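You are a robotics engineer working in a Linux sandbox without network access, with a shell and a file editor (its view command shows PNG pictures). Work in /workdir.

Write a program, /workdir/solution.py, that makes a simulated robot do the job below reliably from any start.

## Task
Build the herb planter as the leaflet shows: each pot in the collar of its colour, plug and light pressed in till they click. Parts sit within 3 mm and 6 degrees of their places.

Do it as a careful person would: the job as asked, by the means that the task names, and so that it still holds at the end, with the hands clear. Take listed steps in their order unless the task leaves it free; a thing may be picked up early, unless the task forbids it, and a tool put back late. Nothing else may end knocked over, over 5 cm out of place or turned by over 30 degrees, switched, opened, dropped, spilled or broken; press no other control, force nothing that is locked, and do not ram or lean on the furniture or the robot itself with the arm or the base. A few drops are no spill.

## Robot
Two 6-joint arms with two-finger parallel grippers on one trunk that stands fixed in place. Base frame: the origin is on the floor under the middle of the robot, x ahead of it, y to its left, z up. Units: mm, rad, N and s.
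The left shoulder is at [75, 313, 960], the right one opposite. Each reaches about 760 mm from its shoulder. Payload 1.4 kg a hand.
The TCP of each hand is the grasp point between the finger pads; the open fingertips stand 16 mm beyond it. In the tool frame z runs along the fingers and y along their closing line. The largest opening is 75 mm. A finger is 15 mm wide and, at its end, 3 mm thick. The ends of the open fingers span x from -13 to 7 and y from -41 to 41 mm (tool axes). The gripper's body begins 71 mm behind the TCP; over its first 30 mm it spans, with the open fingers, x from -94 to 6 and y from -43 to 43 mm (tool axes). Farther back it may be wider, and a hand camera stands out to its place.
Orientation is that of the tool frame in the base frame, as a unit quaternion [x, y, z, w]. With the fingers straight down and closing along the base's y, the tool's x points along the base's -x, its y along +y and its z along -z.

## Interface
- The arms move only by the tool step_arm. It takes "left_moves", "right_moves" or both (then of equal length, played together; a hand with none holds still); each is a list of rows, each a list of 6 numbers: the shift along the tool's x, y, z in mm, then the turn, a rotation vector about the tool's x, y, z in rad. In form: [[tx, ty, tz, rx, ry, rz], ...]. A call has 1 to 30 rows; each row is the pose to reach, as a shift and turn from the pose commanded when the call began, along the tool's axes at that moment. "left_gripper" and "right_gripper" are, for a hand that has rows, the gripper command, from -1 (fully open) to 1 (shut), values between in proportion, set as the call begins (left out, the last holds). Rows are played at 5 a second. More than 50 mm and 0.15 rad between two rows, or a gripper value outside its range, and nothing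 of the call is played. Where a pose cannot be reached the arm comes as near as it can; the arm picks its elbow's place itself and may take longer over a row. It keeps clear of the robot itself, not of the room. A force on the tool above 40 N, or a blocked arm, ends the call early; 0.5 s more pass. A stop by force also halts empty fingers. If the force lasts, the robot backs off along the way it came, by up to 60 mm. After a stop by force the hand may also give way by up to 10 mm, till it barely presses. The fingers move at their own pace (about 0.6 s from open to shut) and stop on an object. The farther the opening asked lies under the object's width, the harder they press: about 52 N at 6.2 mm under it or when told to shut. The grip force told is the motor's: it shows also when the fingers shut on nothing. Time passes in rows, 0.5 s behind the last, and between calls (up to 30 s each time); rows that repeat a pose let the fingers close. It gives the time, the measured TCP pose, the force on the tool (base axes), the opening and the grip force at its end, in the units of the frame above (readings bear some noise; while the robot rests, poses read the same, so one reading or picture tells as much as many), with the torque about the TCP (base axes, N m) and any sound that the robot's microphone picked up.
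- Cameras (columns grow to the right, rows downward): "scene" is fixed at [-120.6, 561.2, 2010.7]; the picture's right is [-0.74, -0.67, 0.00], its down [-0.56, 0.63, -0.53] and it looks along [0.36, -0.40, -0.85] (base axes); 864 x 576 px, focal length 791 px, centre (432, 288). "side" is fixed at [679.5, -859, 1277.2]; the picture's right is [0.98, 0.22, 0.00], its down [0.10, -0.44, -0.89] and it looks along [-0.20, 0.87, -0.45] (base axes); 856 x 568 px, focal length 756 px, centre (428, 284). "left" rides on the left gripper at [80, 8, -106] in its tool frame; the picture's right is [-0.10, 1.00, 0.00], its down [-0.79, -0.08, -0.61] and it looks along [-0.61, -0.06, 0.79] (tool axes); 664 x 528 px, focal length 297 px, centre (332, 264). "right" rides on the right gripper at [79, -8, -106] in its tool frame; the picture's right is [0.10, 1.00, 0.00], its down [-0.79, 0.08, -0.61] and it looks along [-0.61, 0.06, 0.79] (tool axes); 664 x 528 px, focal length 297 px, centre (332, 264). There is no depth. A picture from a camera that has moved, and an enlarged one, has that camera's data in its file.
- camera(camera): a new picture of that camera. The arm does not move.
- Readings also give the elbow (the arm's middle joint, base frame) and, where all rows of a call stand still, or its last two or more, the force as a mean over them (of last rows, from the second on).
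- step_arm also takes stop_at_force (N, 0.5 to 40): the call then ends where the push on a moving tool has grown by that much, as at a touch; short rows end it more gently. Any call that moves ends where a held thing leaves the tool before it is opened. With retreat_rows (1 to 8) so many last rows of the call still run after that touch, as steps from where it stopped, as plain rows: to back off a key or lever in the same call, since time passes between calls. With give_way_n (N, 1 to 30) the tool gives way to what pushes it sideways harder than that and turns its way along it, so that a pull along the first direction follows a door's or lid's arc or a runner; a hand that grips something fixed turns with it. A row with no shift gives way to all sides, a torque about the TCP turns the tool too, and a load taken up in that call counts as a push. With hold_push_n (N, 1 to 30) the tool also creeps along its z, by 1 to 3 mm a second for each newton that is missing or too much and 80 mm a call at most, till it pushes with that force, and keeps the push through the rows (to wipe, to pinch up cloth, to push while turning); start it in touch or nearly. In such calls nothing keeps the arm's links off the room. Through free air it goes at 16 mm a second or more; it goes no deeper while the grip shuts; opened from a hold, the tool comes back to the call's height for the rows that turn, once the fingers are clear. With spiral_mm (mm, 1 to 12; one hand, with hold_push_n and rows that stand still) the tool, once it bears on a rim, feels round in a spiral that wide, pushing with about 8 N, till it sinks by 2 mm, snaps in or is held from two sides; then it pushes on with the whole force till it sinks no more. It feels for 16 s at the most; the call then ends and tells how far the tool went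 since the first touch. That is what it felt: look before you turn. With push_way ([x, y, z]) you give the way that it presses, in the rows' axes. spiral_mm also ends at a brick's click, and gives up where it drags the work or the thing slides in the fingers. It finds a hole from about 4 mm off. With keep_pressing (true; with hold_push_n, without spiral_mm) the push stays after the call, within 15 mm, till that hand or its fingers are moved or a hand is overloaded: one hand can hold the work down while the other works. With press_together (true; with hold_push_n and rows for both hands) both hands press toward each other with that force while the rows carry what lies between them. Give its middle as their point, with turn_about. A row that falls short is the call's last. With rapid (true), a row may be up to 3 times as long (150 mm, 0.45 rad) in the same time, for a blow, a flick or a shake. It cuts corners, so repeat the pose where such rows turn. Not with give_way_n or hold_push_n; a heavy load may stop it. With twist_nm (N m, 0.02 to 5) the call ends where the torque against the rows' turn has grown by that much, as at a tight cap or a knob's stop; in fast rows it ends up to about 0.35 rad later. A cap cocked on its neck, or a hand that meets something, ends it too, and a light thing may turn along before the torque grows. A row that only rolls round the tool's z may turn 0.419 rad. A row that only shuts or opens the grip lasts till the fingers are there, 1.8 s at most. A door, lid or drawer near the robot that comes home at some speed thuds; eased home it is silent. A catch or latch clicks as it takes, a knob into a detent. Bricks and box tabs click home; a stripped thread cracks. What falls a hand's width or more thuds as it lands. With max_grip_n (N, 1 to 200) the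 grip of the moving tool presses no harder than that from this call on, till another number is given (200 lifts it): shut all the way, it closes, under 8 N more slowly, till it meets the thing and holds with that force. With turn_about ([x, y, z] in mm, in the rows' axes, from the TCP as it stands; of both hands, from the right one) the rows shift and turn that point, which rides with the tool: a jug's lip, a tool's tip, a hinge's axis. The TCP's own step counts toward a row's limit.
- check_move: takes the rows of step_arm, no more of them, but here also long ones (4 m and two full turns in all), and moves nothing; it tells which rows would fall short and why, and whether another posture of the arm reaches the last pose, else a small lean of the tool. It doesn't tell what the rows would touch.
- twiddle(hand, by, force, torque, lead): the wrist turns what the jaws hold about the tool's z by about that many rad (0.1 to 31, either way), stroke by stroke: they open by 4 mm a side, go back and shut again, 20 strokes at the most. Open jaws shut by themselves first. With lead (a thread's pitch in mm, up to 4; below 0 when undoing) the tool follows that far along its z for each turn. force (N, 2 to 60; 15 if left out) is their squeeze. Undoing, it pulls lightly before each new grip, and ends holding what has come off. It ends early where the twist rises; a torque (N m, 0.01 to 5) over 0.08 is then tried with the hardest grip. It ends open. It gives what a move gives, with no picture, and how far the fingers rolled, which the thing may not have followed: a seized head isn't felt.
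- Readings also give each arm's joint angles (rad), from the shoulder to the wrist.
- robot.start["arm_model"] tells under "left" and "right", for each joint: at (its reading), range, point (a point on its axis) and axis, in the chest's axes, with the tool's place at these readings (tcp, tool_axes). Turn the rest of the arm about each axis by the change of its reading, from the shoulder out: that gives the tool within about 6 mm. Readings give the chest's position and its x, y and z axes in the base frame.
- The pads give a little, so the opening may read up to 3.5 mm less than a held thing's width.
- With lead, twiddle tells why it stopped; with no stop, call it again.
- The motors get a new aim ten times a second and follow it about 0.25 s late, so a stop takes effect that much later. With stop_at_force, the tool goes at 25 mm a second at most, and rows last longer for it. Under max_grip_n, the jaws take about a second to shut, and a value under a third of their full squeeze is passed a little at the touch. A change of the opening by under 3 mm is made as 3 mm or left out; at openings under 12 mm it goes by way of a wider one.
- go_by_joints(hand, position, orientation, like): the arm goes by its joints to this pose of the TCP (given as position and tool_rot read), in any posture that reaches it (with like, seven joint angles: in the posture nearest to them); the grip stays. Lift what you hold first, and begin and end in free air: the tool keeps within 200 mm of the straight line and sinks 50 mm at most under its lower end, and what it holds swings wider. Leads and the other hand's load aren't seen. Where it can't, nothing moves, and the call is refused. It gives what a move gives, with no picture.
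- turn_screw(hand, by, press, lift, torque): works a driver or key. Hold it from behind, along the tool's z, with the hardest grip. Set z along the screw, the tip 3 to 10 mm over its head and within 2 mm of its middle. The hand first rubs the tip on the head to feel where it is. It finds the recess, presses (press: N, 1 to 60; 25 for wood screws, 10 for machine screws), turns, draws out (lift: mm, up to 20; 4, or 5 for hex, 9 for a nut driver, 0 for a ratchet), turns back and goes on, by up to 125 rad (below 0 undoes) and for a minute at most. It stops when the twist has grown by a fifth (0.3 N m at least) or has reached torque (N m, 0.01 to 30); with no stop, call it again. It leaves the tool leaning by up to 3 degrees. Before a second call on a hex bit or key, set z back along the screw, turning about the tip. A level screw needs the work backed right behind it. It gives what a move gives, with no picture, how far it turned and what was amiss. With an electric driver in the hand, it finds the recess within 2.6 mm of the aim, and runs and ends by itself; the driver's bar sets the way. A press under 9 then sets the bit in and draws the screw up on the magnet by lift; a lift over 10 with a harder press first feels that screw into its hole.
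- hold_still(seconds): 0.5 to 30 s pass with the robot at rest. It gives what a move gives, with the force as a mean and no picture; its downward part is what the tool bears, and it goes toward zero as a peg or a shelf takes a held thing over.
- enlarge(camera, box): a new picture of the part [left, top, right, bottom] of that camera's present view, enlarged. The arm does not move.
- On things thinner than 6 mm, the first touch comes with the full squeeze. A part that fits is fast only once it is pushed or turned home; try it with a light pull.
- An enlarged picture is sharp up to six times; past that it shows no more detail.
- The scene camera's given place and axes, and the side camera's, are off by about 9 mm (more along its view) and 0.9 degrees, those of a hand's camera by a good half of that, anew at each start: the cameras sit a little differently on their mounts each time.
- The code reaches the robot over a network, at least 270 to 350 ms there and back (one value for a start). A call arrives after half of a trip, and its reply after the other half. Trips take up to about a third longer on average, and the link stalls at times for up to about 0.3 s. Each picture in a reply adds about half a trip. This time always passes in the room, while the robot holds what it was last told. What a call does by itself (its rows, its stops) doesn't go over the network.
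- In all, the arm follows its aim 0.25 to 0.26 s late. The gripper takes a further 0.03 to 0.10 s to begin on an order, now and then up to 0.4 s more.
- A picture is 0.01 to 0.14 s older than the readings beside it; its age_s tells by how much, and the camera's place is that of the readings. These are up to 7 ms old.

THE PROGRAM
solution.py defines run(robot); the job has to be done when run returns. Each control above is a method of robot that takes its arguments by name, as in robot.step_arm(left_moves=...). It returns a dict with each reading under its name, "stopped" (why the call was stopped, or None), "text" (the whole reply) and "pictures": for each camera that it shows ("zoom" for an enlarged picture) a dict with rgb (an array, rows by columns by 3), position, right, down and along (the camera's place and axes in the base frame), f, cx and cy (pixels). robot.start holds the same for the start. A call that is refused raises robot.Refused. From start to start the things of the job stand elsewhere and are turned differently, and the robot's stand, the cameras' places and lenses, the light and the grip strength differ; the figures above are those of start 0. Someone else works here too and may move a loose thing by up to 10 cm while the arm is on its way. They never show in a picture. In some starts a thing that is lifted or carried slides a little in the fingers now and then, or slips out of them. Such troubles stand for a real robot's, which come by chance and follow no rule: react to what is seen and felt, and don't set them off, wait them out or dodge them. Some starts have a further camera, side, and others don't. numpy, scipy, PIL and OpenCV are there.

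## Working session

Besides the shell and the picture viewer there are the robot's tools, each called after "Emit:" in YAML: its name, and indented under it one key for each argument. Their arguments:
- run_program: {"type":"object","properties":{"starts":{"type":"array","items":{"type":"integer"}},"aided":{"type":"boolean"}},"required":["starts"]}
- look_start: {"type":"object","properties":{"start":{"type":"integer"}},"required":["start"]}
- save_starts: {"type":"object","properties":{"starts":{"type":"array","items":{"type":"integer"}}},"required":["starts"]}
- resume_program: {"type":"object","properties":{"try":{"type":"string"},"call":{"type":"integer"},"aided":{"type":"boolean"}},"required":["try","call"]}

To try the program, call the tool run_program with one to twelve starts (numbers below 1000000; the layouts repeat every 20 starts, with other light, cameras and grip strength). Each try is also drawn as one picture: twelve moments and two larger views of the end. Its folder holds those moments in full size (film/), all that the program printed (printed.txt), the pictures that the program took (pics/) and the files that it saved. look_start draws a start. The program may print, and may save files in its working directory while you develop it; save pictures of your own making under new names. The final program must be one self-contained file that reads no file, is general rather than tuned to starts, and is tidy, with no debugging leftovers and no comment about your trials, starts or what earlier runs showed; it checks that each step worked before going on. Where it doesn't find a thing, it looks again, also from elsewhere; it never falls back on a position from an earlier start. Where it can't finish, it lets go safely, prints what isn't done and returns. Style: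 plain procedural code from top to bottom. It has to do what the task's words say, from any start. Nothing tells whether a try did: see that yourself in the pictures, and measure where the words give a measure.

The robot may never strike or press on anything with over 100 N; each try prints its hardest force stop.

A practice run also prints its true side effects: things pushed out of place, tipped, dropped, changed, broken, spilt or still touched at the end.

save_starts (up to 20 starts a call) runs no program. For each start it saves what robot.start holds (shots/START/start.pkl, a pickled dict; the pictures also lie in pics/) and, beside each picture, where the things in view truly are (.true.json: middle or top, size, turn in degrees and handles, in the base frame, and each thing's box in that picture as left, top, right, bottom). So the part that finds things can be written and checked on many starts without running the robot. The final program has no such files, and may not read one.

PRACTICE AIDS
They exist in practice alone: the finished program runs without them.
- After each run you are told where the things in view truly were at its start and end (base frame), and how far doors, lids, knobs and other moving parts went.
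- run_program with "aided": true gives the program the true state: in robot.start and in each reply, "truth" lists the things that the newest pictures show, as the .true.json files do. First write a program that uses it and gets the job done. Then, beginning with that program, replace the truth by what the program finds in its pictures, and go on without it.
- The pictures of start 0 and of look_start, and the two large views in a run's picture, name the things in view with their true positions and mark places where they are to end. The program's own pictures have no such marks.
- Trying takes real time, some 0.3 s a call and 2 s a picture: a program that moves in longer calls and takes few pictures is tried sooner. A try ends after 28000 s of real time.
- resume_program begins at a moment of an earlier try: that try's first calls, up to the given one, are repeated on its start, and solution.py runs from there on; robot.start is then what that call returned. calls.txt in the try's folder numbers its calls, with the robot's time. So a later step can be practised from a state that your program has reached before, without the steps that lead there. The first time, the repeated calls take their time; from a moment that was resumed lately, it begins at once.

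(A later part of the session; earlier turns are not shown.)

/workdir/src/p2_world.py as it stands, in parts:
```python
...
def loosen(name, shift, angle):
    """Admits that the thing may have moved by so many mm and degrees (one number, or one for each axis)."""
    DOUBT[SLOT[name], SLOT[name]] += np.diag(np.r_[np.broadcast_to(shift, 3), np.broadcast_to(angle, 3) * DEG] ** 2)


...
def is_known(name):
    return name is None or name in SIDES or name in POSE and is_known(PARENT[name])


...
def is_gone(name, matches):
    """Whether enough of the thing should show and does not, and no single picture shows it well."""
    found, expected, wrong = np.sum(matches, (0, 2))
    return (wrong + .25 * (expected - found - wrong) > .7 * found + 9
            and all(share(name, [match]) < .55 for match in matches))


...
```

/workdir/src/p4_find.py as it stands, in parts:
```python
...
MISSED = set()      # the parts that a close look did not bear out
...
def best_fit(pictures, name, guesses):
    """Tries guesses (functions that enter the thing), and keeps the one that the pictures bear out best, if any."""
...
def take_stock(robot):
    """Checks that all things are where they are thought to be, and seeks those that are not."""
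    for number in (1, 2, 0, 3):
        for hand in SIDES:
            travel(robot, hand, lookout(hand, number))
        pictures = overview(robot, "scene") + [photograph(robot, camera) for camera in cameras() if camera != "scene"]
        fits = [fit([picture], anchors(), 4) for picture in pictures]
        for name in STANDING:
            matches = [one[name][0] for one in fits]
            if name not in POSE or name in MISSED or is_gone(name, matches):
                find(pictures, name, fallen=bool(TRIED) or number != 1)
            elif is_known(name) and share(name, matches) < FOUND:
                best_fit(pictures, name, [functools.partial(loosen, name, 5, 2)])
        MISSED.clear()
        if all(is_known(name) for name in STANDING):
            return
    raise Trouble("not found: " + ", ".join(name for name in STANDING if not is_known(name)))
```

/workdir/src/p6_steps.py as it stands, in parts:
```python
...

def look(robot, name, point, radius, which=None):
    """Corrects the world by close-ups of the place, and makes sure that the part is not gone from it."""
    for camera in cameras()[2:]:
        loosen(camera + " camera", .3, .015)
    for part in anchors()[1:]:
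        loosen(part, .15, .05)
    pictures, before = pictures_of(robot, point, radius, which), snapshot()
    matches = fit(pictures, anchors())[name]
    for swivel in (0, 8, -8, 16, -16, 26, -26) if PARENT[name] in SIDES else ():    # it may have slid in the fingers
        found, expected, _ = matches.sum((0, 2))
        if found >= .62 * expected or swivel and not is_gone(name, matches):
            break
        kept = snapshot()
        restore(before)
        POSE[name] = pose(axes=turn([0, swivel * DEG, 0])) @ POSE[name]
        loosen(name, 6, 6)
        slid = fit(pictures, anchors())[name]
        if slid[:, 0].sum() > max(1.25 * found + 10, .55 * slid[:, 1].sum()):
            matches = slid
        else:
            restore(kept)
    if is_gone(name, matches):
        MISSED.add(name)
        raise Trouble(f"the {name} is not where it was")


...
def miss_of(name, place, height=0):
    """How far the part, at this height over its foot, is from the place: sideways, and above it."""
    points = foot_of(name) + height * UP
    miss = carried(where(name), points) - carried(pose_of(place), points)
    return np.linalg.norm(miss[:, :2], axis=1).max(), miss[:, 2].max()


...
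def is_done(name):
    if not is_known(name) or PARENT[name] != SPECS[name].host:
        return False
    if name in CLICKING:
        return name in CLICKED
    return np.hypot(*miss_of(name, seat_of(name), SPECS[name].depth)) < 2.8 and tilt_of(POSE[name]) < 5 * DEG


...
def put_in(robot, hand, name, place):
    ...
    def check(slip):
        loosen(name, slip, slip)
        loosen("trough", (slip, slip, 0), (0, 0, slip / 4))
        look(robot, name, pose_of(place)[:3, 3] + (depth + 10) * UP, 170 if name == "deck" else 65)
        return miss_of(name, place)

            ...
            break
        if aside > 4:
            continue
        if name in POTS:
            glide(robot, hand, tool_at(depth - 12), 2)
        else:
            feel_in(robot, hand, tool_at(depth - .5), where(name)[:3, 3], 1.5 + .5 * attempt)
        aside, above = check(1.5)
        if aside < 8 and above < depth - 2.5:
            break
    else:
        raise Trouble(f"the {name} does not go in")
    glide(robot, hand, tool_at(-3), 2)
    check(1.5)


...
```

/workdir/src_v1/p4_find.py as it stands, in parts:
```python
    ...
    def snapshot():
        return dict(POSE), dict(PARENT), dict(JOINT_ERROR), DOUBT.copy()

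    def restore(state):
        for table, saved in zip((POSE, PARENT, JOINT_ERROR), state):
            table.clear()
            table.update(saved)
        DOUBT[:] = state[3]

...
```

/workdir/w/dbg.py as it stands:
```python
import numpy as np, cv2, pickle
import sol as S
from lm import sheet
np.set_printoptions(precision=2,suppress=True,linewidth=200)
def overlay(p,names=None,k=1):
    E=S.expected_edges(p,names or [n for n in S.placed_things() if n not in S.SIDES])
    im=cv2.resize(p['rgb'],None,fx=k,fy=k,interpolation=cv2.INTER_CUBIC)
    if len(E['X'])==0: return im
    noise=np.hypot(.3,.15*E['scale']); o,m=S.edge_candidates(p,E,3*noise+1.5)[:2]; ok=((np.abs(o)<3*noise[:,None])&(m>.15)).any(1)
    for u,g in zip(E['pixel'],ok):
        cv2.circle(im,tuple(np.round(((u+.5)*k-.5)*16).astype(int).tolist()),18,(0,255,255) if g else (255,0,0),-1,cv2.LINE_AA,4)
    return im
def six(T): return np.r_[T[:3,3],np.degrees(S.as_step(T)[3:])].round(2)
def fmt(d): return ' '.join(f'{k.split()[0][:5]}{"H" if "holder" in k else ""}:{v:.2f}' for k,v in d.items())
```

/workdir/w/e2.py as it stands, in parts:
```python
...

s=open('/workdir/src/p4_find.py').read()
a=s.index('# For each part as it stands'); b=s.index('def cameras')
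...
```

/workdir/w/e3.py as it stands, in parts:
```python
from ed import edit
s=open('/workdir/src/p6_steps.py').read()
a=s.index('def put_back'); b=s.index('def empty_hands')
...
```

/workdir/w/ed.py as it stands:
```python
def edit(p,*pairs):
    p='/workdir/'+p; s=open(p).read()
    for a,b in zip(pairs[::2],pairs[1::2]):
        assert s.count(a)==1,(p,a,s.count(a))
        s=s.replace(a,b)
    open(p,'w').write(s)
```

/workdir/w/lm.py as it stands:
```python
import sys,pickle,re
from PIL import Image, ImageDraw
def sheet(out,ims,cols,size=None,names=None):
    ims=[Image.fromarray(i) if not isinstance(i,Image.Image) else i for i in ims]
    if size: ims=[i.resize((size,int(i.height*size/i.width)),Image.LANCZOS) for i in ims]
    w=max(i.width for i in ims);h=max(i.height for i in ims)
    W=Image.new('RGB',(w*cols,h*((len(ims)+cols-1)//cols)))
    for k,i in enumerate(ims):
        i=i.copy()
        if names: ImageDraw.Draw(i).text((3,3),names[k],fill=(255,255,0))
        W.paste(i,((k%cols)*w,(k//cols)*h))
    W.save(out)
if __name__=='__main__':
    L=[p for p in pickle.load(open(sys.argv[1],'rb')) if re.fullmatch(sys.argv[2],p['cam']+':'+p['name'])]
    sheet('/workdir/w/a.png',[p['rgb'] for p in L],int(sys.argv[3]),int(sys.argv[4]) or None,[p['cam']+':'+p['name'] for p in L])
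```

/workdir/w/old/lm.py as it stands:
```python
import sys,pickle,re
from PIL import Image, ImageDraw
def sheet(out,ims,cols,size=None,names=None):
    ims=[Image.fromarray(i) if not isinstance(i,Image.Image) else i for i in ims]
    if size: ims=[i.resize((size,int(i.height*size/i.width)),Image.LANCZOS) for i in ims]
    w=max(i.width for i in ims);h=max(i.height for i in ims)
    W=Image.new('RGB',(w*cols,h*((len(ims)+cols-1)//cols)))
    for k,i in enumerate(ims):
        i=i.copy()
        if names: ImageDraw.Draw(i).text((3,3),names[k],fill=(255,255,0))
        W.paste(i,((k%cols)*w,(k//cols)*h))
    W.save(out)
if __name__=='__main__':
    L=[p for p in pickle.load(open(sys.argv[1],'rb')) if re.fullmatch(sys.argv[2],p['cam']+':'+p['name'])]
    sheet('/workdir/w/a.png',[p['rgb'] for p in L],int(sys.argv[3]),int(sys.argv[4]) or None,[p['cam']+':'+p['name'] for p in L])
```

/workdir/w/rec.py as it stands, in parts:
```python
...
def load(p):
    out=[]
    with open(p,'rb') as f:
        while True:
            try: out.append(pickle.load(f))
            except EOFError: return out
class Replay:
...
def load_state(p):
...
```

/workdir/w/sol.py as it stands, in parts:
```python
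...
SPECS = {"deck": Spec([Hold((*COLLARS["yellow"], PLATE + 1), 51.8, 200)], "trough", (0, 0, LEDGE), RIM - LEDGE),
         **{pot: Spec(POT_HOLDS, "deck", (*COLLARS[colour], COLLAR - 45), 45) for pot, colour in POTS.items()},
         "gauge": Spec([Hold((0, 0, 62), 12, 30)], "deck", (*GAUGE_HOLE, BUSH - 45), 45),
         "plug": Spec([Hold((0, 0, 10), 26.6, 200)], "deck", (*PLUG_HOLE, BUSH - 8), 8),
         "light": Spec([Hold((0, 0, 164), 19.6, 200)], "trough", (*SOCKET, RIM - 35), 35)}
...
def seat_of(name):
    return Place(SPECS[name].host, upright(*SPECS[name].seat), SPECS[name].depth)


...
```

View /workdir/w/a.png

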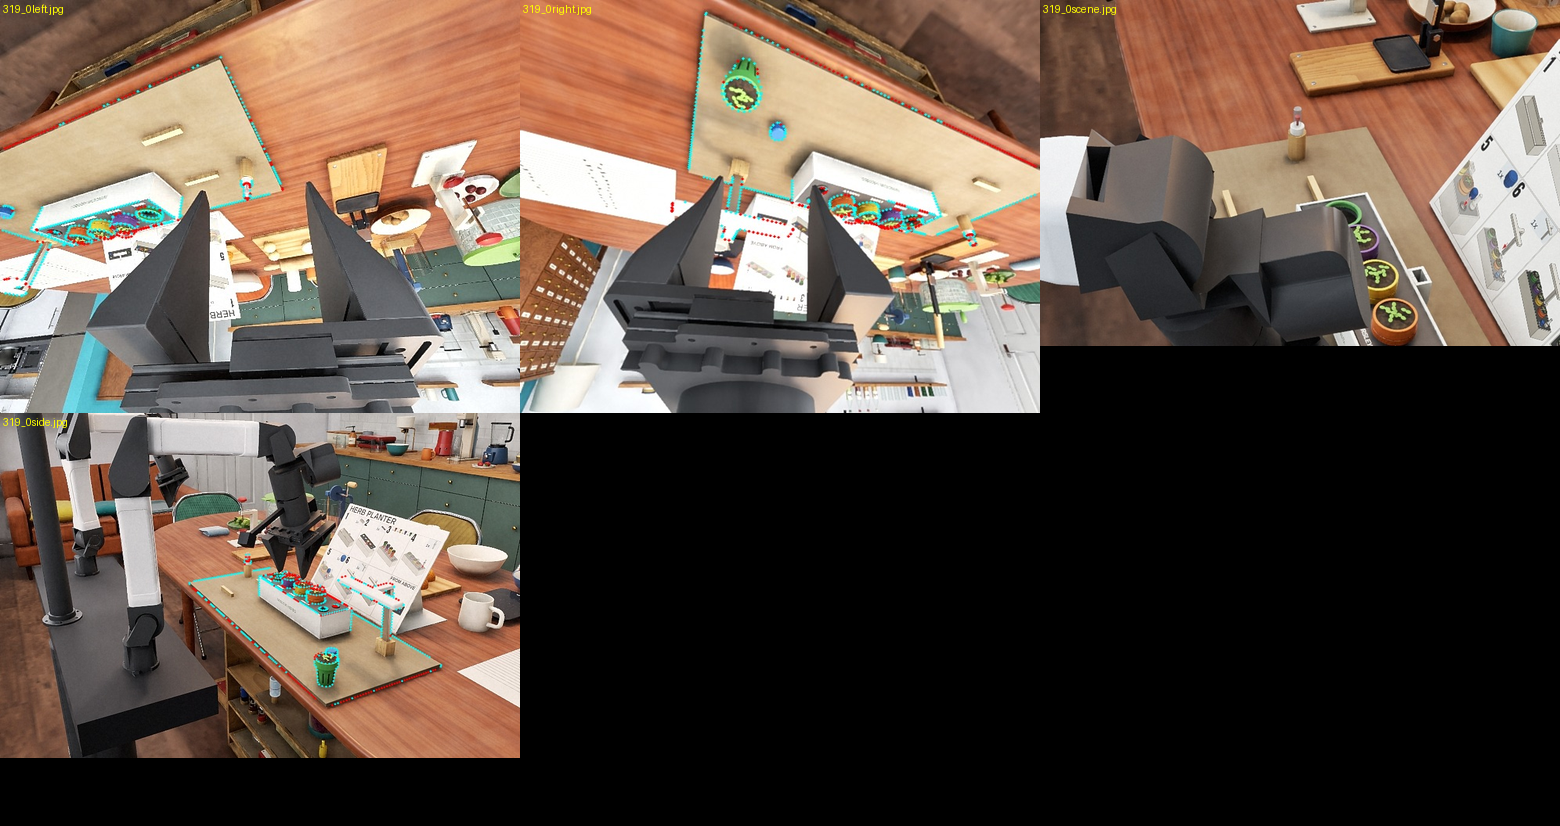

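```bash
cd /workdir; rm -rf src_v5; cp -r src src_v5; cd w; python - <<'E'
from ed import edit
edit('src/p4_find.py','''            matches = [one[name][0] for one in fits]
''','''            matches, before = [one[name][0] for one in fits], snapshot()
            was_done = name in SPECS and name not in MISSED and is_done(name)
''','''                best_fit(pictures, name, [functools.partial(loosen, name, 5, 2)])
''','''                best_fit(pictures, name, [functools.partial(loosen, name, 5, 2)])
            if was_done and is_known(name) and max(miss_of(name, seat_of(name), SPECS[name].depth)) < 6:
                restore(before)     # it is still in its seat, where it was seen from nearer
''')
edit('src/p6_steps.py','''def look(robot,''','''def loosen_in_hand(name, slip):
    """Admits a slip of so many mm and degrees. The light's flat sides keep it from turning about its stem."""
    loosen(name, slip, (slip, slip, slip / 6 if name == "light" else slip))


def look(robot,''','''        loosen(name, 6, 6)
''','''        loosen_in_hand(name, 6)
''','''        loosen(name, slip, slip)
        loosen("trough"''','''        loosen_in_hand(name, slip)
        loosen("trough"''','''        if aside < 8 and above < depth - 2.5:
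''','''        if aside < 8 and above < depth - (6 if name == "light" else 2.5):     # it is past the lead-in
''')
E
sh mk.sh; python t1.py 044_start106 705; python t1.py 046_start106 575;  python t1.py 046_start106 589; python t1.py 045_start92 653; python r6.py 028_start0 | tail -2; cat > t2.py <<'E'
import rec,sol as S,sys,numpy as np
run,n=sys.argv[1],int(sys.argv[2])
R=rec.Replay(f'/workdir/runs/{run}/rec.pkl'); rec.load_state(f'/workdir/runs/{run}/state{n}.pkl'); R.n=n
S.take_stock(R); print([k for k in S.SPECS if S.is_done(k)])
E
python t2.py 046_start117 312;  python t2.py 045_start106 627
```

```text
[ 33. 209.   0.] [11.1 27.5 28.4  5.2 -0.1 -0.4]
[ 34. 206.   0.] [12.9 26.8 29.2  5.  -0.9 -0.5]
[ 85. 195.   0.] [ 6.8  3.9 26.6 -8.8 -5.4  0.1]
[ 41. 223.   3.] [11.1 47.7 27.  11.2 -2.  -1.3]
[140. 161.   0.] [ 10.7 -13.2  29.4 -11.8   1.6  -0.9]
[139. 142.   0.] [ 0.   0.4 58.3 -0.4  0.3  2.8]
[163. 176.   5.] [ 3.7  1.5 21.7  0.7 -1.2 -2. ]
[149. 339.   0.] [-3.8 -2.2 47.9  0.8  1.4  0.7]
[112. 347.   0.] [ 2.7 -8.9 48.8 -0.8  0.5  0.3]
start0 s tro:1 dec:3 bas:3 chi:3 thy:5 par:3 plu:3 gau:5 lig:2
   0 5 tro:2/81 dec:3/52 bas:2/83 chi:3/83 thy:4/72 par:3/70 plu:2/85 gau:4/68 lig:1/73
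['deck', 'parsley pot', 'chive pot', 'thyme pot']
['deck', 'parsley pot', 'chive pot', 'thyme pot', 'basil pot', 'gauge', 'plug']
```

```bash
cd /workdir/w; sed -i 's/^f=S.fit$/f=S.fit\nif len(sys.argv)>3: S.loosen_in_hand=lambda n,s:S.loosen(n,s,s)/' t1.py; python t1.py 045_start92 653 old; python t1.py 045_start92 667;  python t1.py 046_start57 $(grep -A40 "PLAN light" ../runs/046_start57/log.txt | grep "fit les" | cut -d']' -f1 | tr -d '[' | uniq -d | head -1); python t1.py 046_start106 575; python - <<'E'
from lm import *
a=Image.open('/workdir/runs/046_start106/ov/575_0left.jpg'); b=Image.open('/workdir/runs/046_start106/ov/575_2side.jpg'); print(a.size,b.size)
import rec
L=rec.load('/workdir/runs/046_start106/rec.pkl')
r=[Image.fromarray(L[n][2]['pictures']['zoom']['rgb']) for n in (573,575)]
sheet('/workdir/w/a.png',[a,b]+r,2,700,['l','s','l','s'])
E
```

```text
[149. 339.   0.] [-3.8 -2.2 47.9  0.8  1.4  0.7]
[109. 347.   0.] [ 2.6 -9.  48.8 -0.8  0.6  0.3]
[300. 368.   0.] [ 0.3  9.2 53.   3.   0.4 -0.1]
[156. 198.   0.] [ 1.3  7.4 43.2  2.1 -0.5 -0.2]
[139. 142.   0.] [ 0.   0.4 58.3 -0.4  0.3  2.8]
(664, 528) (856, 568)
```

View /workdir/w/a.png

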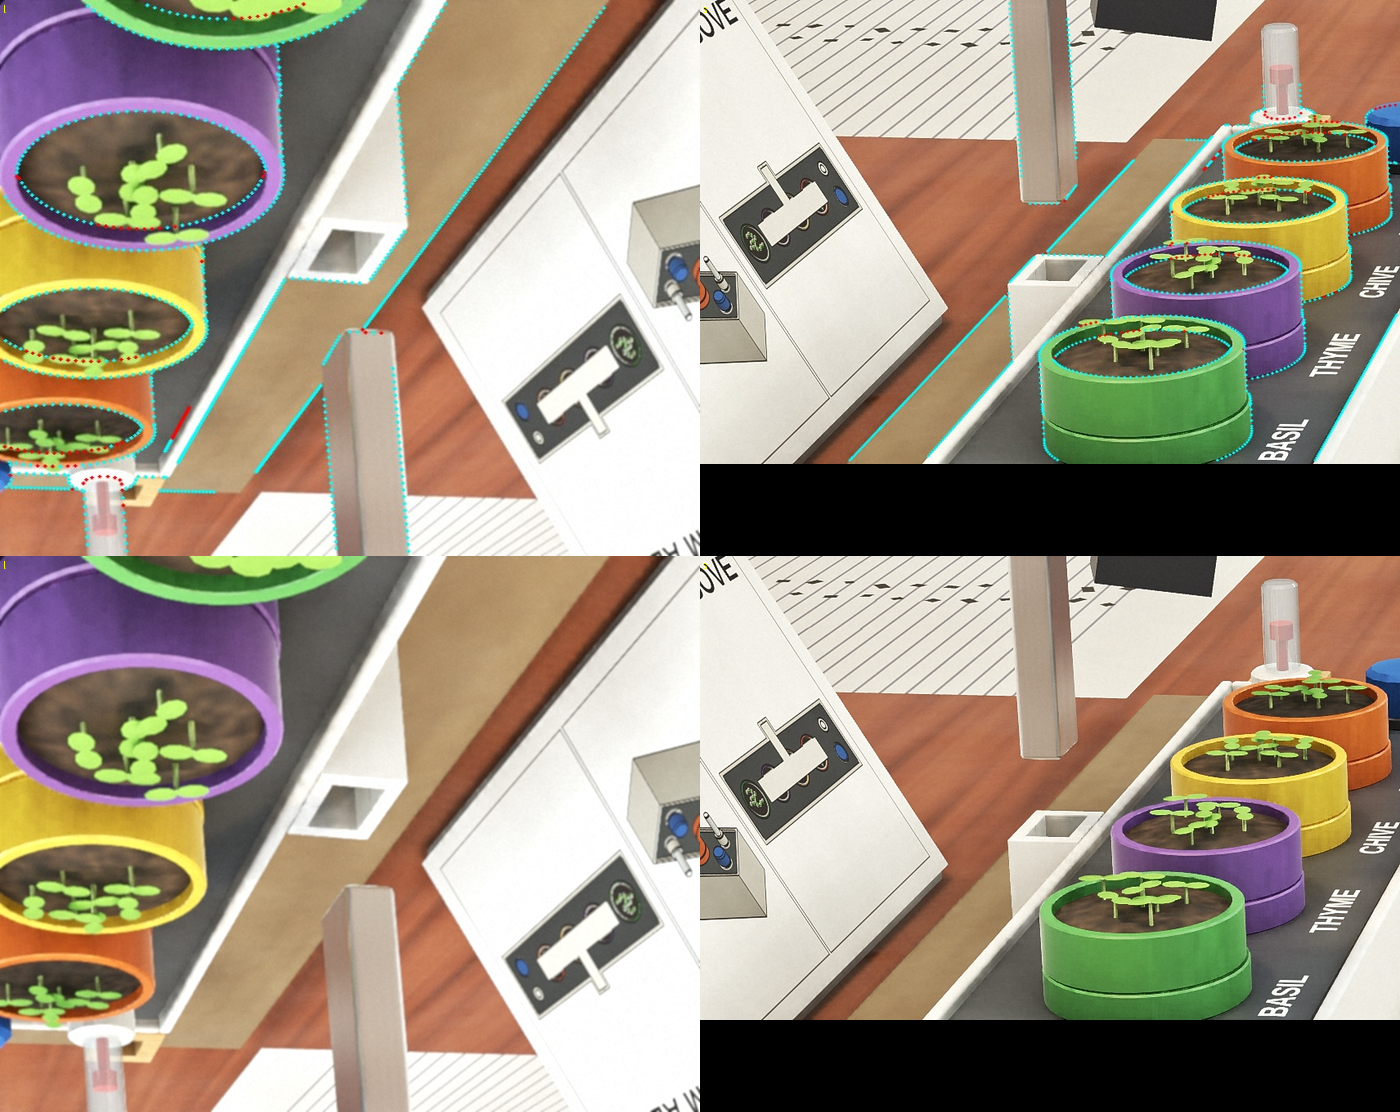

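```bash
cd /workdir/w; python - <<'E'
import glob,rec,sol as S,numpy as np,collections
R=collections.defaultdict(list)
for f in sorted(glob.glob('/workdir/runs/04[456]*/states.pkl')):
    seen=set()
    for n,name,cams,J,W,P,r in rec.load(f):
        if name and P.get(name) in S.SIDES and n not in seen:
            seen.add(n); fo,ex,_=r[name].sum((0,2)); R[name[:5]].append(fo/max(ex,1))
for k,v in R.items(): v=np.array(v); print(k,len(v),[(t,int((v<t).sum())) for t in (.62,.55,.5,.45,.4)])
E
```

```text
deck 308 [(0.62, 3), (0.55, 2), (0.5, 1), (0.45, 1), (0.4, 1)]
parsl 183 [(0.62, 2), (0.55, 1), (0.5, 1), (0.45, 1), (0.4, 1)]
chive 180 [(0.62, 0), (0.55, 0), (0.5, 0), (0.45, 0), (0.4, 0)]
thyme 198 [(0.62, 4), (0.55, 1), (0.5, 1), (0.45, 1), (0.4, 1)]
basil 180 [(0.62, 3), (0.55, 3), (0.5, 3), (0.45, 3), (0.4, 2)]
gauge 349 [(0.62, 93), (0.55, 30), (0.5, 8), (0.45, 2), (0.4, 2)]
plug 197 [(0.62, 9), (0.55, 0), (0.5, 0), (0.45, 0), (0.4, 0)]
light 204 [(0.62, 17), (0.55, 15), (0.5, 13), (0.45, 10), (0.4, 7)]
```

```bash
cd /workdir/w; python - <<'E'
from ed import edit
edit('src/p6_steps.py','if found >= .62 * expected or swivel and not is_gone(name, matches):','if found >= (.5 if swivel else .62) * expected:',
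'(slip, slip, slip / 6 if name == "light" else slip)','(slip, slip, .1 if name == "light" else slip)')
E
sh mk.sh; python t1.py 045_start92 653; python t1.py 044_start106 705 | tail -1; cd ..; rm -rf runs/033_* runs/03[4-8]_* runs/029_* runs/041_* runs/044_start{81,93,95,96,97,98,99,100} runs/045_start{102,103,104,107,109,110}; df -h . | tail -1
```

```text
[149. 339.   0.] [-3.8 -2.2 47.9  0.8  1.4  0.7]
[111. 347.   0.] [ 2.7 -8.9 48.8 -0.8  0.5  0.3]
[ 91. 330.   0.] [  7.6 -19.   56.   -2.3   1.    0.6]
[370. 414.   0.] [-1.5 10.5 39.3  2.8 -0.9 -0.6]
[137. 161.   0.] [ 10.7 -13.2  29.4 -11.7   1.4  -0.9]
/dev/vda        252G   33G   49G  41% /
```

Emit:
run_program:
  starts: [48,56,61,62,73,75,76,86,94,101,108,106]

```text
start 48: the program ran to its end; ended at 1486 s after 619 calls; force stops 0; side effects: none; picture: runs/047_start48/film.png
truly, at the start (base frame, mm): pot deck middle [550.0, 175.0, 780.0], turned 0.0 degrees; basil net pot middle [430.0, -400.0, 791.0], turned -90.0 degrees; thyme net pot middle [425.0, 280.0, 791.0], turned -90.0 degrees; chive net pot middle [430.0, -315.0, 791.0], turned -90.0 degrees; parsley net pot middle [510.0, 280.0, 791.0], turned -90.0 degrees; water gauge middle [585.0, 280.0, 806.0], turned -90.0 degrees; filler plug middle [505.0, -320.0, 772.0], turned -90.0 degrees; planter light middle [597.0, -360.0, 851.0], turned -90.0 degrees
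truly, at the end (base frame, mm): pot deck middle [579.0, -70.0, 830.0], turned -90.0 degrees; basil net pot middle [579.0, 54.0, 822.0], turned -61.0 degrees; thyme net pot middle [579.0, -11.0, 822.0], turned -83.0 degrees; chive net pot middle [579.0, -76.0, 822.0], turned -64.0 degrees; parsley net pot middle [579.0, -141.0, 822.0], turned -105.0 degrees; water gauge middle [600.0, -204.0, 831.0], turned -150.0 degrees; filler plug middle [559.0, -203.0, 835.0], turned -90.0 degrees; planter light middle [605.0, -71.0, 887.0], turned -90.0 degrees
truly, parts that move: nutcracker lever turns from -95 (shut) to 0 (open) degrees: -95 at the start, -95 to -95 on the way, -95 at the end
[619] The planter is built.
real s 2070 cpu 192

start 56: the program ran to its end; ended at 1424 s after 611 calls; force stops 0; side effects: none; picture: runs/047_start56/film.png
truly, at the start (base frame, mm): pot deck middle [550.0, 175.0, 780.0], turned 0.0 degrees; basil net pot middle [430.0, -400.0, 791.0], turned -90.0 degrees; thyme net pot middle [425.0, 280.0, 791.0], turned -90.0 degrees; chive net pot middle [430.0, -315.0, 791.0], turned -90.0 degrees; parsley net pot middle [510.0, 280.0, 791.0], turned -90.0 degrees; water gauge middle [585.0, 280.0, 806.0], turned -90.0 degrees; filler plug middle [505.0, -320.0, 772.0], turned -90.0 degrees; planter light middle [597.0, -360.0, 851.0], turned -90.0 degrees
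truly, at the end (base frame, mm): pot deck middle [579.0, -71.0, 830.0], turned -90.0 degrees; basil net pot middle [579.0, 54.0, 822.0], turned 8.0 degrees; thyme net pot middle [579.0, -11.0, 822.0], turned -75.0 degrees; chive net pot middle [579.0, -76.0, 822.0], turned -23.0 degrees; parsley net pot middle [579.0, -141.0, 822.0], turned -116.0 degrees; water gauge middle [599.0, -204.0, 831.0], turned -141.0 degrees; filler plug middle [559.0, -204.0, 835.0], turned -82.0 degrees; planter light middle [604.0, -70.0, 887.0], turned -90.0 degrees
truly, parts that move: hand coffee mill crank turns from 0 (shut) to 360 (open) degrees: 0 at the start, 0 to 0 on the way, 0 at the end; nutcracker lever turns from -95 (shut) to 0 (open) degrees: -95 at the start, -95 to -95 on the way, -95 at the end; cherry stoner plunger slides from 0 (shut) to 34 (open) mm: -0 at the start, -0 to -0 on the way, -0 at the end
[521] Trouble: the right arm fell short: stopped in row 3 (right hand): the held thing left the tool; the commanded pose is now the measured one
[611] The planter is built.
real s 1939 cpu 176

start 61: the program ran to its end; ended at 1489 s after 650 calls; force stops 0; side effects: none; picture: runs/047_start61/film.png
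truly, at the start (base frame, mm): pot deck middle [550.0, 175.0, 780.0], turned 0.0 degrees; basil net pot middle [430.0, -400.0, 791.0], turned -90.0 degrees; thyme net pot middle [425.0, 280.0, 791.0], turned -90.0 degrees; chive net pot middle [430.0, -315.0, 791.0], turned -90.0 degrees; parsley net pot middle [510.0, 280.0, 791.0], turned -90.0 degrees; water gauge middle [585.0, 280.0, 806.0], turned -90.0 degrees; filler plug middle [505.0, -320.0, 772.0], turned -90.0 degrees; planter light middle [597.0, -360.0, 851.0], turned -90.0 degrees
truly, at the end (base frame, mm): pot deck middle [580.0, -71.0, 830.0], turned -90.0 degrees; basil net pot middle [580.0, 54.0, 822.0], turned -68.0 degrees; thyme net pot middle [581.0, -11.0, 822.0], turned -83.0 degrees; chive net pot middle [581.0, -76.0, 822.0], turned -19.0 degrees; parsley net pot middle [580.0, -140.0, 822.0], turned -105.0 degrees; water gauge middle [602.0, -204.0, 831.0], turned -157.0 degrees; filler plug middle [560.0, -204.0, 835.0], turned -90.0 degrees; planter light middle [605.0, -71.0, 887.0], turned -90.0 degrees
truly, parts that move: nutcracker lever turns from -95 (shut) to 0 (open) degrees: -95 at the start, -95 to -95 on the way, -95 at the end
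[198] Trouble: the chive pot is not where it was
[650] The planter is built.
real s 2041 cpu 201

start 62: the program ran to its end; ended at 439 s after 182 calls; force stops 0; side effects: none; picture: runs/047_start62/film.png
truly, at the start (base frame, mm): pot deck middle [550.0, 175.0, 780.0], turned 0.0 degrees; basil net pot middle [430.0, -400.0, 791.0], turned -90.0 degrees; thyme net pot middle [425.0, 280.0, 791.0], turned -90.0 degrees; chive net pot middle [430.0, -315.0, 791.0], turned -90.0 degrees; parsley net pot middle [510.0, 280.0, 791.0], turned -90.0 degrees; water gauge middle [585.0, 280.0, 806.0], turned -90.0 degrees; filler plug middle [505.0, -320.0, 772.0], turned -90.0 degrees; planter light middle [597.0, -360.0, 851.0], turned -90.0 degrees
truly, at the end (base frame, mm): pot deck middle [571.0, 6.0, 838.0], turned -63.0 degrees; basil net pot middle [430.0, -400.0, 791.0], turned -90.0 degrees; thyme net pot middle [425.0, 280.0, 791.0], turned -90.0 degrees; chive net pot middle [430.0, -315.0, 791.0], turned -90.0 degrees; parsley net pot middle [510.0, 280.0, 791.0], turned -90.0 degrees; water gauge middle [585.0, 280.0, 806.0], turned -90.0 degrees; filler plug middle [505.0, -320.0, 772.0], turned -90.0 degrees; planter light middle [597.0, -360.0, 851.0], turned -90.0 degrees
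[38] Trouble: the left arm fell short: stopped in row 26 (left hand): the held thing left the tool; the commanded pose is now the measured one
[68] Trouble: not found: deck
[96] Trouble: not found: deck
[124] Trouble: not found: deck
[182] Not done: deck, parsley pot, chive pot, thyme pot, basil pot, gauge, plug, light
real s 580 cpu 134

start 73: the program ran to its end; ended at 1369 s after 579 calls; force stops 0; side effects: none; picture: runs/047_start73/film.png
truly, at the start (base frame, mm): pot deck middle [550.0, 175.0, 780.0], turned 0.0 degrees; basil net pot middle [430.0, -400.0, 791.0], turned -90.0 degrees; thyme net pot middle [425.0, 280.0, 791.0], turned -90.0 degrees; chive net pot middle [430.0, -315.0, 791.0], turned -90.0 degrees; parsley net pot middle [510.0, 280.0, 791.0], turned -90.0 degrees; water gauge middle [585.0, 280.0, 806.0], turned -90.0 degrees; filler plug middle [505.0, -320.0, 772.0], turned -90.0 degrees; planter light middle [597.0, -360.0, 851.0], turned -90.0 degrees; planter board middle [550.0, -70.0, 778.0], turned -90.0 degrees; herb trough middle [590.0, -70.0, 796.0], turned -90.0 degrees
truly, at the end (base frame, mm): pot deck middle [580.0, -70.0, 830.0], turned -90.0 degrees; basil net pot middle [581.0, 55.0, 822.0], turned -69.0 degrees; thyme net pot middle [581.0, -10.0, 822.0], turned -75.0 degrees; chive net pot middle [580.0, -75.0, 822.0], turned -59.0 degrees; parsley net pot middle [580.0, -140.0, 822.0], turned -166.0 degrees; water gauge middle [601.0, -203.0, 831.0], turned -149.0 degrees; filler plug middle [560.0, -203.0, 835.0], turned -91.0 degrees; planter light middle [604.0, -70.0, 887.0], turned -90.0 degrees
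truly, parts that move: nutcracker lever turns from -95 (shut) to 0 (open) degrees: -95 at the start, -95 to -95 on the way, -95 at the end
[579] The planter is built.
real s 1863 cpu 182

start 75: the program ran to its end; ended at 1448 s after 614 calls; force stops 0; side effects: none; picture: runs/047_start75/film.png
truly, at the start (base frame, mm): pot deck middle [550.0, 175.0, 780.0], turned 0.0 degrees; basil net pot middle [430.0, -400.0, 791.0], turned -90.0 degrees; thyme net pot middle [425.0, 280.0, 791.0], turned -90.0 degrees; chive net pot middle [430.0, -315.0, 791.0], turned -90.0 degrees; parsley net pot middle [510.0, 280.0, 791.0], turned -90.0 degrees; water gauge middle [585.0, 280.0, 806.0], turned -90.0 degrees; filler plug middle [505.0, -320.0, 772.0], turned -90.0 degrees; planter light middle [597.0, -360.0, 851.0], turned -90.0 degrees
truly, at the end (base frame, mm): pot deck middle [580.0, -69.0, 830.0], turned -90.0 degrees; basil net pot middle [580.0, 56.0, 822.0], turned 11.0 degrees; thyme net pot middle [580.0, -9.0, 822.0], turned -72.0 degrees; chive net pot middle [580.0, -74.0, 822.0], turned -15.0 degrees; parsley net pot middle [580.0, -139.0, 822.0], turned -154.0 degrees; water gauge middle [600.0, -201.0, 831.0], turned -151.0 degrees; filler plug middle [560.0, -202.0, 835.0], turned -91.0 degrees; planter light middle [604.0, -70.0, 887.0], turned -90.0 degrees
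truly, parts that move: nutcracker lever turns from -95 (shut) to 0 (open) degrees: -95 at the start, -95 to -95 on the way, -95 at the end
[237] Trouble: the left arm fell short: stopped in row 12 (left hand): the held thing left the tool; the commanded pose is now the measured one
[614] The planter is built.
real s 2000 cpu 200

start 76: the program ran to its end; ended at 1633 s after 697 calls; force stops 0; side effects: none; picture: runs/047_start76/film.png
truly, at the start (base frame, mm): pot deck middle [550.0, 175.0, 780.0], turned 0.0 degrees; basil net pot middle [430.0, -400.0, 791.0], turned -90.0 degrees; thyme net pot middle [425.0, 280.0, 791.0], turned -90.0 degrees; chive net pot middle [430.0, -315.0, 791.0], turned -90.0 degrees; parsley net pot middle [510.0, 280.0, 791.0], turned -90.0 degrees; water gauge middle [585.0, 280.0, 806.0], turned -90.0 degrees; filler plug middle [505.0, -320.0, 772.0], turned -90.0 degrees; planter light middle [597.0, -360.0, 851.0], turned -90.0 degrees
truly, at the end (base frame, mm): pot deck middle [577.0, -69.0, 830.0], turned -90.0 degrees; basil net pot middle [575.0, 56.0, 822.0], turned 11.0 degrees; thyme net pot middle [577.0, -9.0, 822.0], turned -75.0 degrees; chive net pot middle [577.0, -74.0, 822.0], turned -15.0 degrees; parsley net pot middle [577.0, -139.0, 822.0], turned -105.0 degrees; water gauge middle [598.0, -201.0, 831.0], turned -147.0 degrees; filler plug middle [558.0, -202.0, 835.0], turned -90.0 degrees; planter light middle [587.0, -362.0, 782.0], turned -87.0 degrees
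truly, parts that move: nutcracker lever turns from -95 (shut) to 0 (open) degrees: -95 at the start, -95 to -95 on the way, -95 at the end
[553] Trouble: the right arm fell short: stopped in row 7 (right hand): the held thing left the tool; the commanded pose is now the measured one
[583] Trouble: not found: light
[611] Trouble: not found: light
[639] Trouble: not found: light
[697] Not done: light
real s 2168 cpu 270

start 86: the program ran to its end; ended at 1449 s after 608 calls; force stops 0; side effects: none; picture: runs/047_start86/film.png
truly, at the start (base frame, mm): pot deck middle [550.0, 175.0, 780.0], turned 0.0 degrees; basil net pot middle [430.0, -400.0, 791.0], turned -90.0 degrees; thyme net pot middle [425.0, 280.0, 791.0], turned -90.0 degrees; chive net pot middle [430.0, -315.0, 791.0], turned -90.0 degrees; parsley net pot middle [510.0, 280.0, 791.0], turned -90.0 degrees; water gauge middle [585.0, 280.0, 806.0], turned -90.0 degrees; filler plug middle [505.0, -320.0, 772.0], turned -90.0 degrees; planter light middle [597.0, -360.0, 851.0], turned -90.0 degrees
truly, at the end (base frame, mm): pot deck middle [578.0, -71.0, 830.0], turned -90.0 degrees; basil net pot middle [579.0, 54.0, 822.0], turned 11.0 degrees; thyme net pot middle [579.0, -11.0, 822.0], turned -78.0 degrees; chive net pot middle [579.0, -76.0, 822.0], turned -22.0 degrees; parsley net pot middle [578.0, -141.0, 822.0], turned -97.0 degrees; water gauge middle [599.0, -204.0, 831.0], turned -112.0 degrees; filler plug middle [559.0, -204.0, 835.0], turned -90.0 degrees; planter light middle [604.0, -70.0, 887.0], turned -90.0 degrees
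truly, parts that move: hand coffee mill crank turns from 0 (shut) to 360 (open) degrees: 0 at the start, 0 to 0 on the way, 0 at the end; nutcracker lever turns from -95 (shut) to 0 (open) degrees: -95 at the start, -95 to -95 on the way, -95 at the end; cherry stoner plunger slides from 0 (shut) to 34 (open) mm: -0 at the start, -0 to -0 on the way, -0 at the end
[332] Trouble: the gauge is not where it was
[353] Trouble: the gauge is not where it was
[608] The planter is built.
real s 1938 cpu 205

start 94: the program ran to its end; ended at 1492 s after 610 calls; force stops 0; side effects: none; picture: runs/047_start94/film.png
truly, at the start (base frame, mm): pot deck middle [550.0, 175.0, 780.0], turned 0.0 degrees; basil net pot middle [430.0, -400.0, 791.0], turned -90.0 degrees; thyme net pot middle [425.0, 280.0, 791.0], turned -90.0 degrees; chive net pot middle [430.0, -315.0, 791.0], turned -90.0 degrees; parsley net pot middle [510.0, 280.0, 791.0], turned -90.0 degrees; water gauge middle [585.0, 280.0, 806.0], turned -90.0 degrees; filler plug middle [505.0, -320.0, 772.0], turned -90.0 degrees; planter light middle [597.0, -360.0, 851.0], turned -90.0 degrees; planter board middle [550.0, -70.0, 778.0], turned -90.0 degrees; herb trough middle [590.0, -70.0, 796.0], turned -90.0 degrees
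truly, at the end (base frame, mm): pot deck middle [578.0, -70.0, 830.0], turned -90.0 degrees; basil net pot middle [578.0, 55.0, 822.0], turned -60.0 degrees; thyme net pot middle [579.0, -10.0, 822.0], turned -155.0 degrees; chive net pot middle [579.0, -76.0, 822.0], turned -68.0 degrees; parsley net pot middle [578.0, -141.0, 822.0], turned -96.0 degrees; water gauge middle [598.0, -204.0, 831.0], turned -158.0 degrees; filler plug middle [557.0, -203.0, 835.0], turned -90.0 degrees; planter light middle [604.0, -70.0, 887.0], turned -90.0 degrees
truly, parts that move: nutcracker lever turns from -95 (shut) to 0 (open) degrees: -95 at the start, -95 to -95 on the way, -95 at the end
[238] Trouble: the left arm fell short: stopped in row 10 (left hand): the held thing left the tool; the commanded pose is now the measured one
[610] The planter is built.
real s 2018 cpu 189

start 101: the program ran to its end; ended at 1447 s after 616 calls; force stops 0; side effects: none; picture: runs/047_start101/film.png
truly, at the start (base frame, mm): pot deck middle [550.0, 175.0, 780.0], turned 0.0 degrees; basil net pot middle [430.0, -400.0, 791.0], turned -90.0 degrees; thyme net pot middle [425.0, 280.0, 791.0], turned -90.0 degrees; chive net pot middle [430.0, -315.0, 791.0], turned -90.0 degrees; parsley net pot middle [510.0, 280.0, 791.0], turned -90.0 degrees; water gauge middle [585.0, 280.0, 806.0], turned -90.0 degrees; filler plug middle [505.0, -320.0, 772.0], turned -90.0 degrees; planter light middle [597.0, -360.0, 851.0], turned -90.0 degrees
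truly, at the end (base frame, mm): pot deck middle [579.0, -71.0, 830.0], turned -90.0 degrees; basil net pot middle [579.0, 53.0, 822.0], turned -60.0 degrees; thyme net pot middle [580.0, -12.0, 822.0], turned -85.0 degrees; chive net pot middle [580.0, -77.0, 822.0], turned -60.0 degrees; parsley net pot middle [580.0, -141.0, 822.0], turned -98.0 degrees; water gauge middle [600.0, -205.0, 831.0], turned -155.0 degrees; filler plug middle [560.0, -204.0, 835.0], turned -90.0 degrees; planter light middle [605.0, -71.0, 887.0], turned -90.0 degrees
truly, parts that move: nutcracker lever turns from -95 (shut) to 0 (open) degrees: -95 at the start, -95 to -95 on the way, -95 at the end
[616] The planter is built.
real s 2054 cpu 197

start 108: the program ran to its end; ended at 1494 s after 625 calls; force stops 0; side effects: none; picture: runs/047_start108/film.png
truly, at the start (base frame, mm): pot deck middle [550.0, 175.0, 780.0], turned 0.0 degrees; basil net pot middle [430.0, -400.0, 791.0], turned -90.0 degrees; thyme net pot middle [425.0, 280.0, 791.0], turned -90.0 degrees; chive net pot middle [430.0, -315.0, 791.0], turned -90.0 degrees; parsley net pot middle [510.0, 280.0, 791.0], turned -90.0 degrees; water gauge middle [585.0, 280.0, 806.0], turned -90.0 degrees; filler plug middle [505.0, -320.0, 772.0], turned -90.0 degrees; planter light middle [597.0, -360.0, 851.0], turned -90.0 degrees
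truly, at the end (base frame, mm): pot deck middle [579.0, -71.0, 830.0], turned -90.0 degrees; basil net pot middle [578.0, 55.0, 822.0], turned -60.0 degrees; thyme net pot middle [578.0, -11.0, 822.0], turned -75.0 degrees; chive net pot middle [580.0, -76.0, 822.0], turned -60.0 degrees; parsley net pot middle [580.0, -141.0, 822.0], turned -106.0 degrees; water gauge middle [601.0, -203.0, 831.0], turned -149.0 degrees; filler plug middle [560.0, -204.0, 835.0], turned -90.0 degrees; planter light middle [605.0, -70.0, 887.0], turned -91.0 degrees
truly, parts that move: nutcracker lever turns from -95 (shut) to 0 (open) degrees: -95 at the start, -95 to -95 on the way, -95 at the end
[625] The planter is built.
real s 2028 cpu 198

start 106: the program ran to its end; ended at 1469 s after 587 calls; force stops 0; side effects: none; picture: runs/047_start106/film.png
truly, at the start (base frame, mm): pot deck middle [550.0, 175.0, 780.0], turned 0.0 degrees; basil net pot middle [430.0, -400.0, 791.0], turned -90.0 degrees; thyme net pot middle [425.0, 280.0, 791.0], turned -90.0 degrees; chive net pot middle [430.0, -315.0, 791.0], turned -90.0 degrees; parsley net pot middle [510.0, 280.0, 791.0], turned -90.0 degrees; water gauge middle [585.0, 280.0, 806.0], turned -90.0 degrees; filler plug middle [505.0, -320.0, 772.0], turned -90.0 degrees; planter light middle [597.0, -360.0, 851.0], turned -90.0 degrees; planter board middle [550.0, -70.0, 778.0], turned -90.0 degrees; herb trough middle [590.0, -70.0, 796.0], turned -90.0 degrees
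truly, at the end (base frame, mm): pot deck middle [579.0, -71.0, 830.0], turned -90.0 degrees; basil net pot middle [579.0, 53.0, 822.0], turned 12.0 degrees; thyme net pot middle [580.0, -11.0, 822.0], turned -75.0 degrees; chive net pot middle [579.0, -77.0, 822.0], turned -14.0 degrees; parsley net pot middle [579.0, -141.0, 822.0], turned -97.0 degrees; water gauge middle [599.0, -204.0, 831.0], turned -165.0 degrees; filler plug middle [559.0, -204.0, 835.0], turned -79.0 degrees; planter light middle [605.0, -70.0, 887.0], turned -90.0 degrees
truly, parts that move: nutcracker lever turns from -95 (shut) to 0 (open) degrees: -95 at the start, -95 to -95 on the way, -95 at the end
[587] The planter is built.
real s 1983 cpu 185
```

```bash
cd /workdir; ls; ls w | head -80; df -h . | tail -1; wc -l src/*.py; cat solution.py
```

```text
pics
runs
shots
solution.py
src
src_v1
src_v2
src_v3
src_v4
src_v5
start0
w
__pycache__
a.png
a1.py
b.png
b1.py
ba.py
ba0.pkl
ba1.pkl
ba2.pkl
ba2.py
ba3.py
c.png
c1.py
c1.txt
c16.txt
c18.txt
c2.py
c3.py
cal.py
cal1.pkl
cal16.pkl
cal18.pkl
cal2.py
col0.pkl
col1.pkl
cols.py
cols2.pkl
d.png
d1.py
d2.py
d3.py
d4.py
d5.py
dbg.py
dev.py
dim.py
e1.py
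e2.py
e3.py
ed.py
errm.py
ev.py
f1.py
f2.py
f3.py
f4.py
f5.py
fing.py
fing2.py
fing3.py
g1.py
g2.py
g3.py
g3a.pkl
g3b.pkl
g4.py
g5.py
g6.py
g7.py
g8.py
geo.py
hand.py
handfit.pkl
k1.py
k10.py
k11.py
k12.py
k2.py
k3.py
k4.py
k5.py
k6.py
k7.py
k8.py
k9.py
kin.py
lg.sh
lm.py
m1.py
mk.sh
/dev/vda        252G   44G   39G  54% /
  322 src/p1_model.py
  410 src/p2_world.py
  188 src/p3_motion.py
  189 src/p4_find.py
  178 src/p5_plan.py
  284 src/p6_steps.py
 1571 total
import sys; sys.path.insert(0,'/workdir/w')
import rec
def run(robot): rec.full(robot)
```

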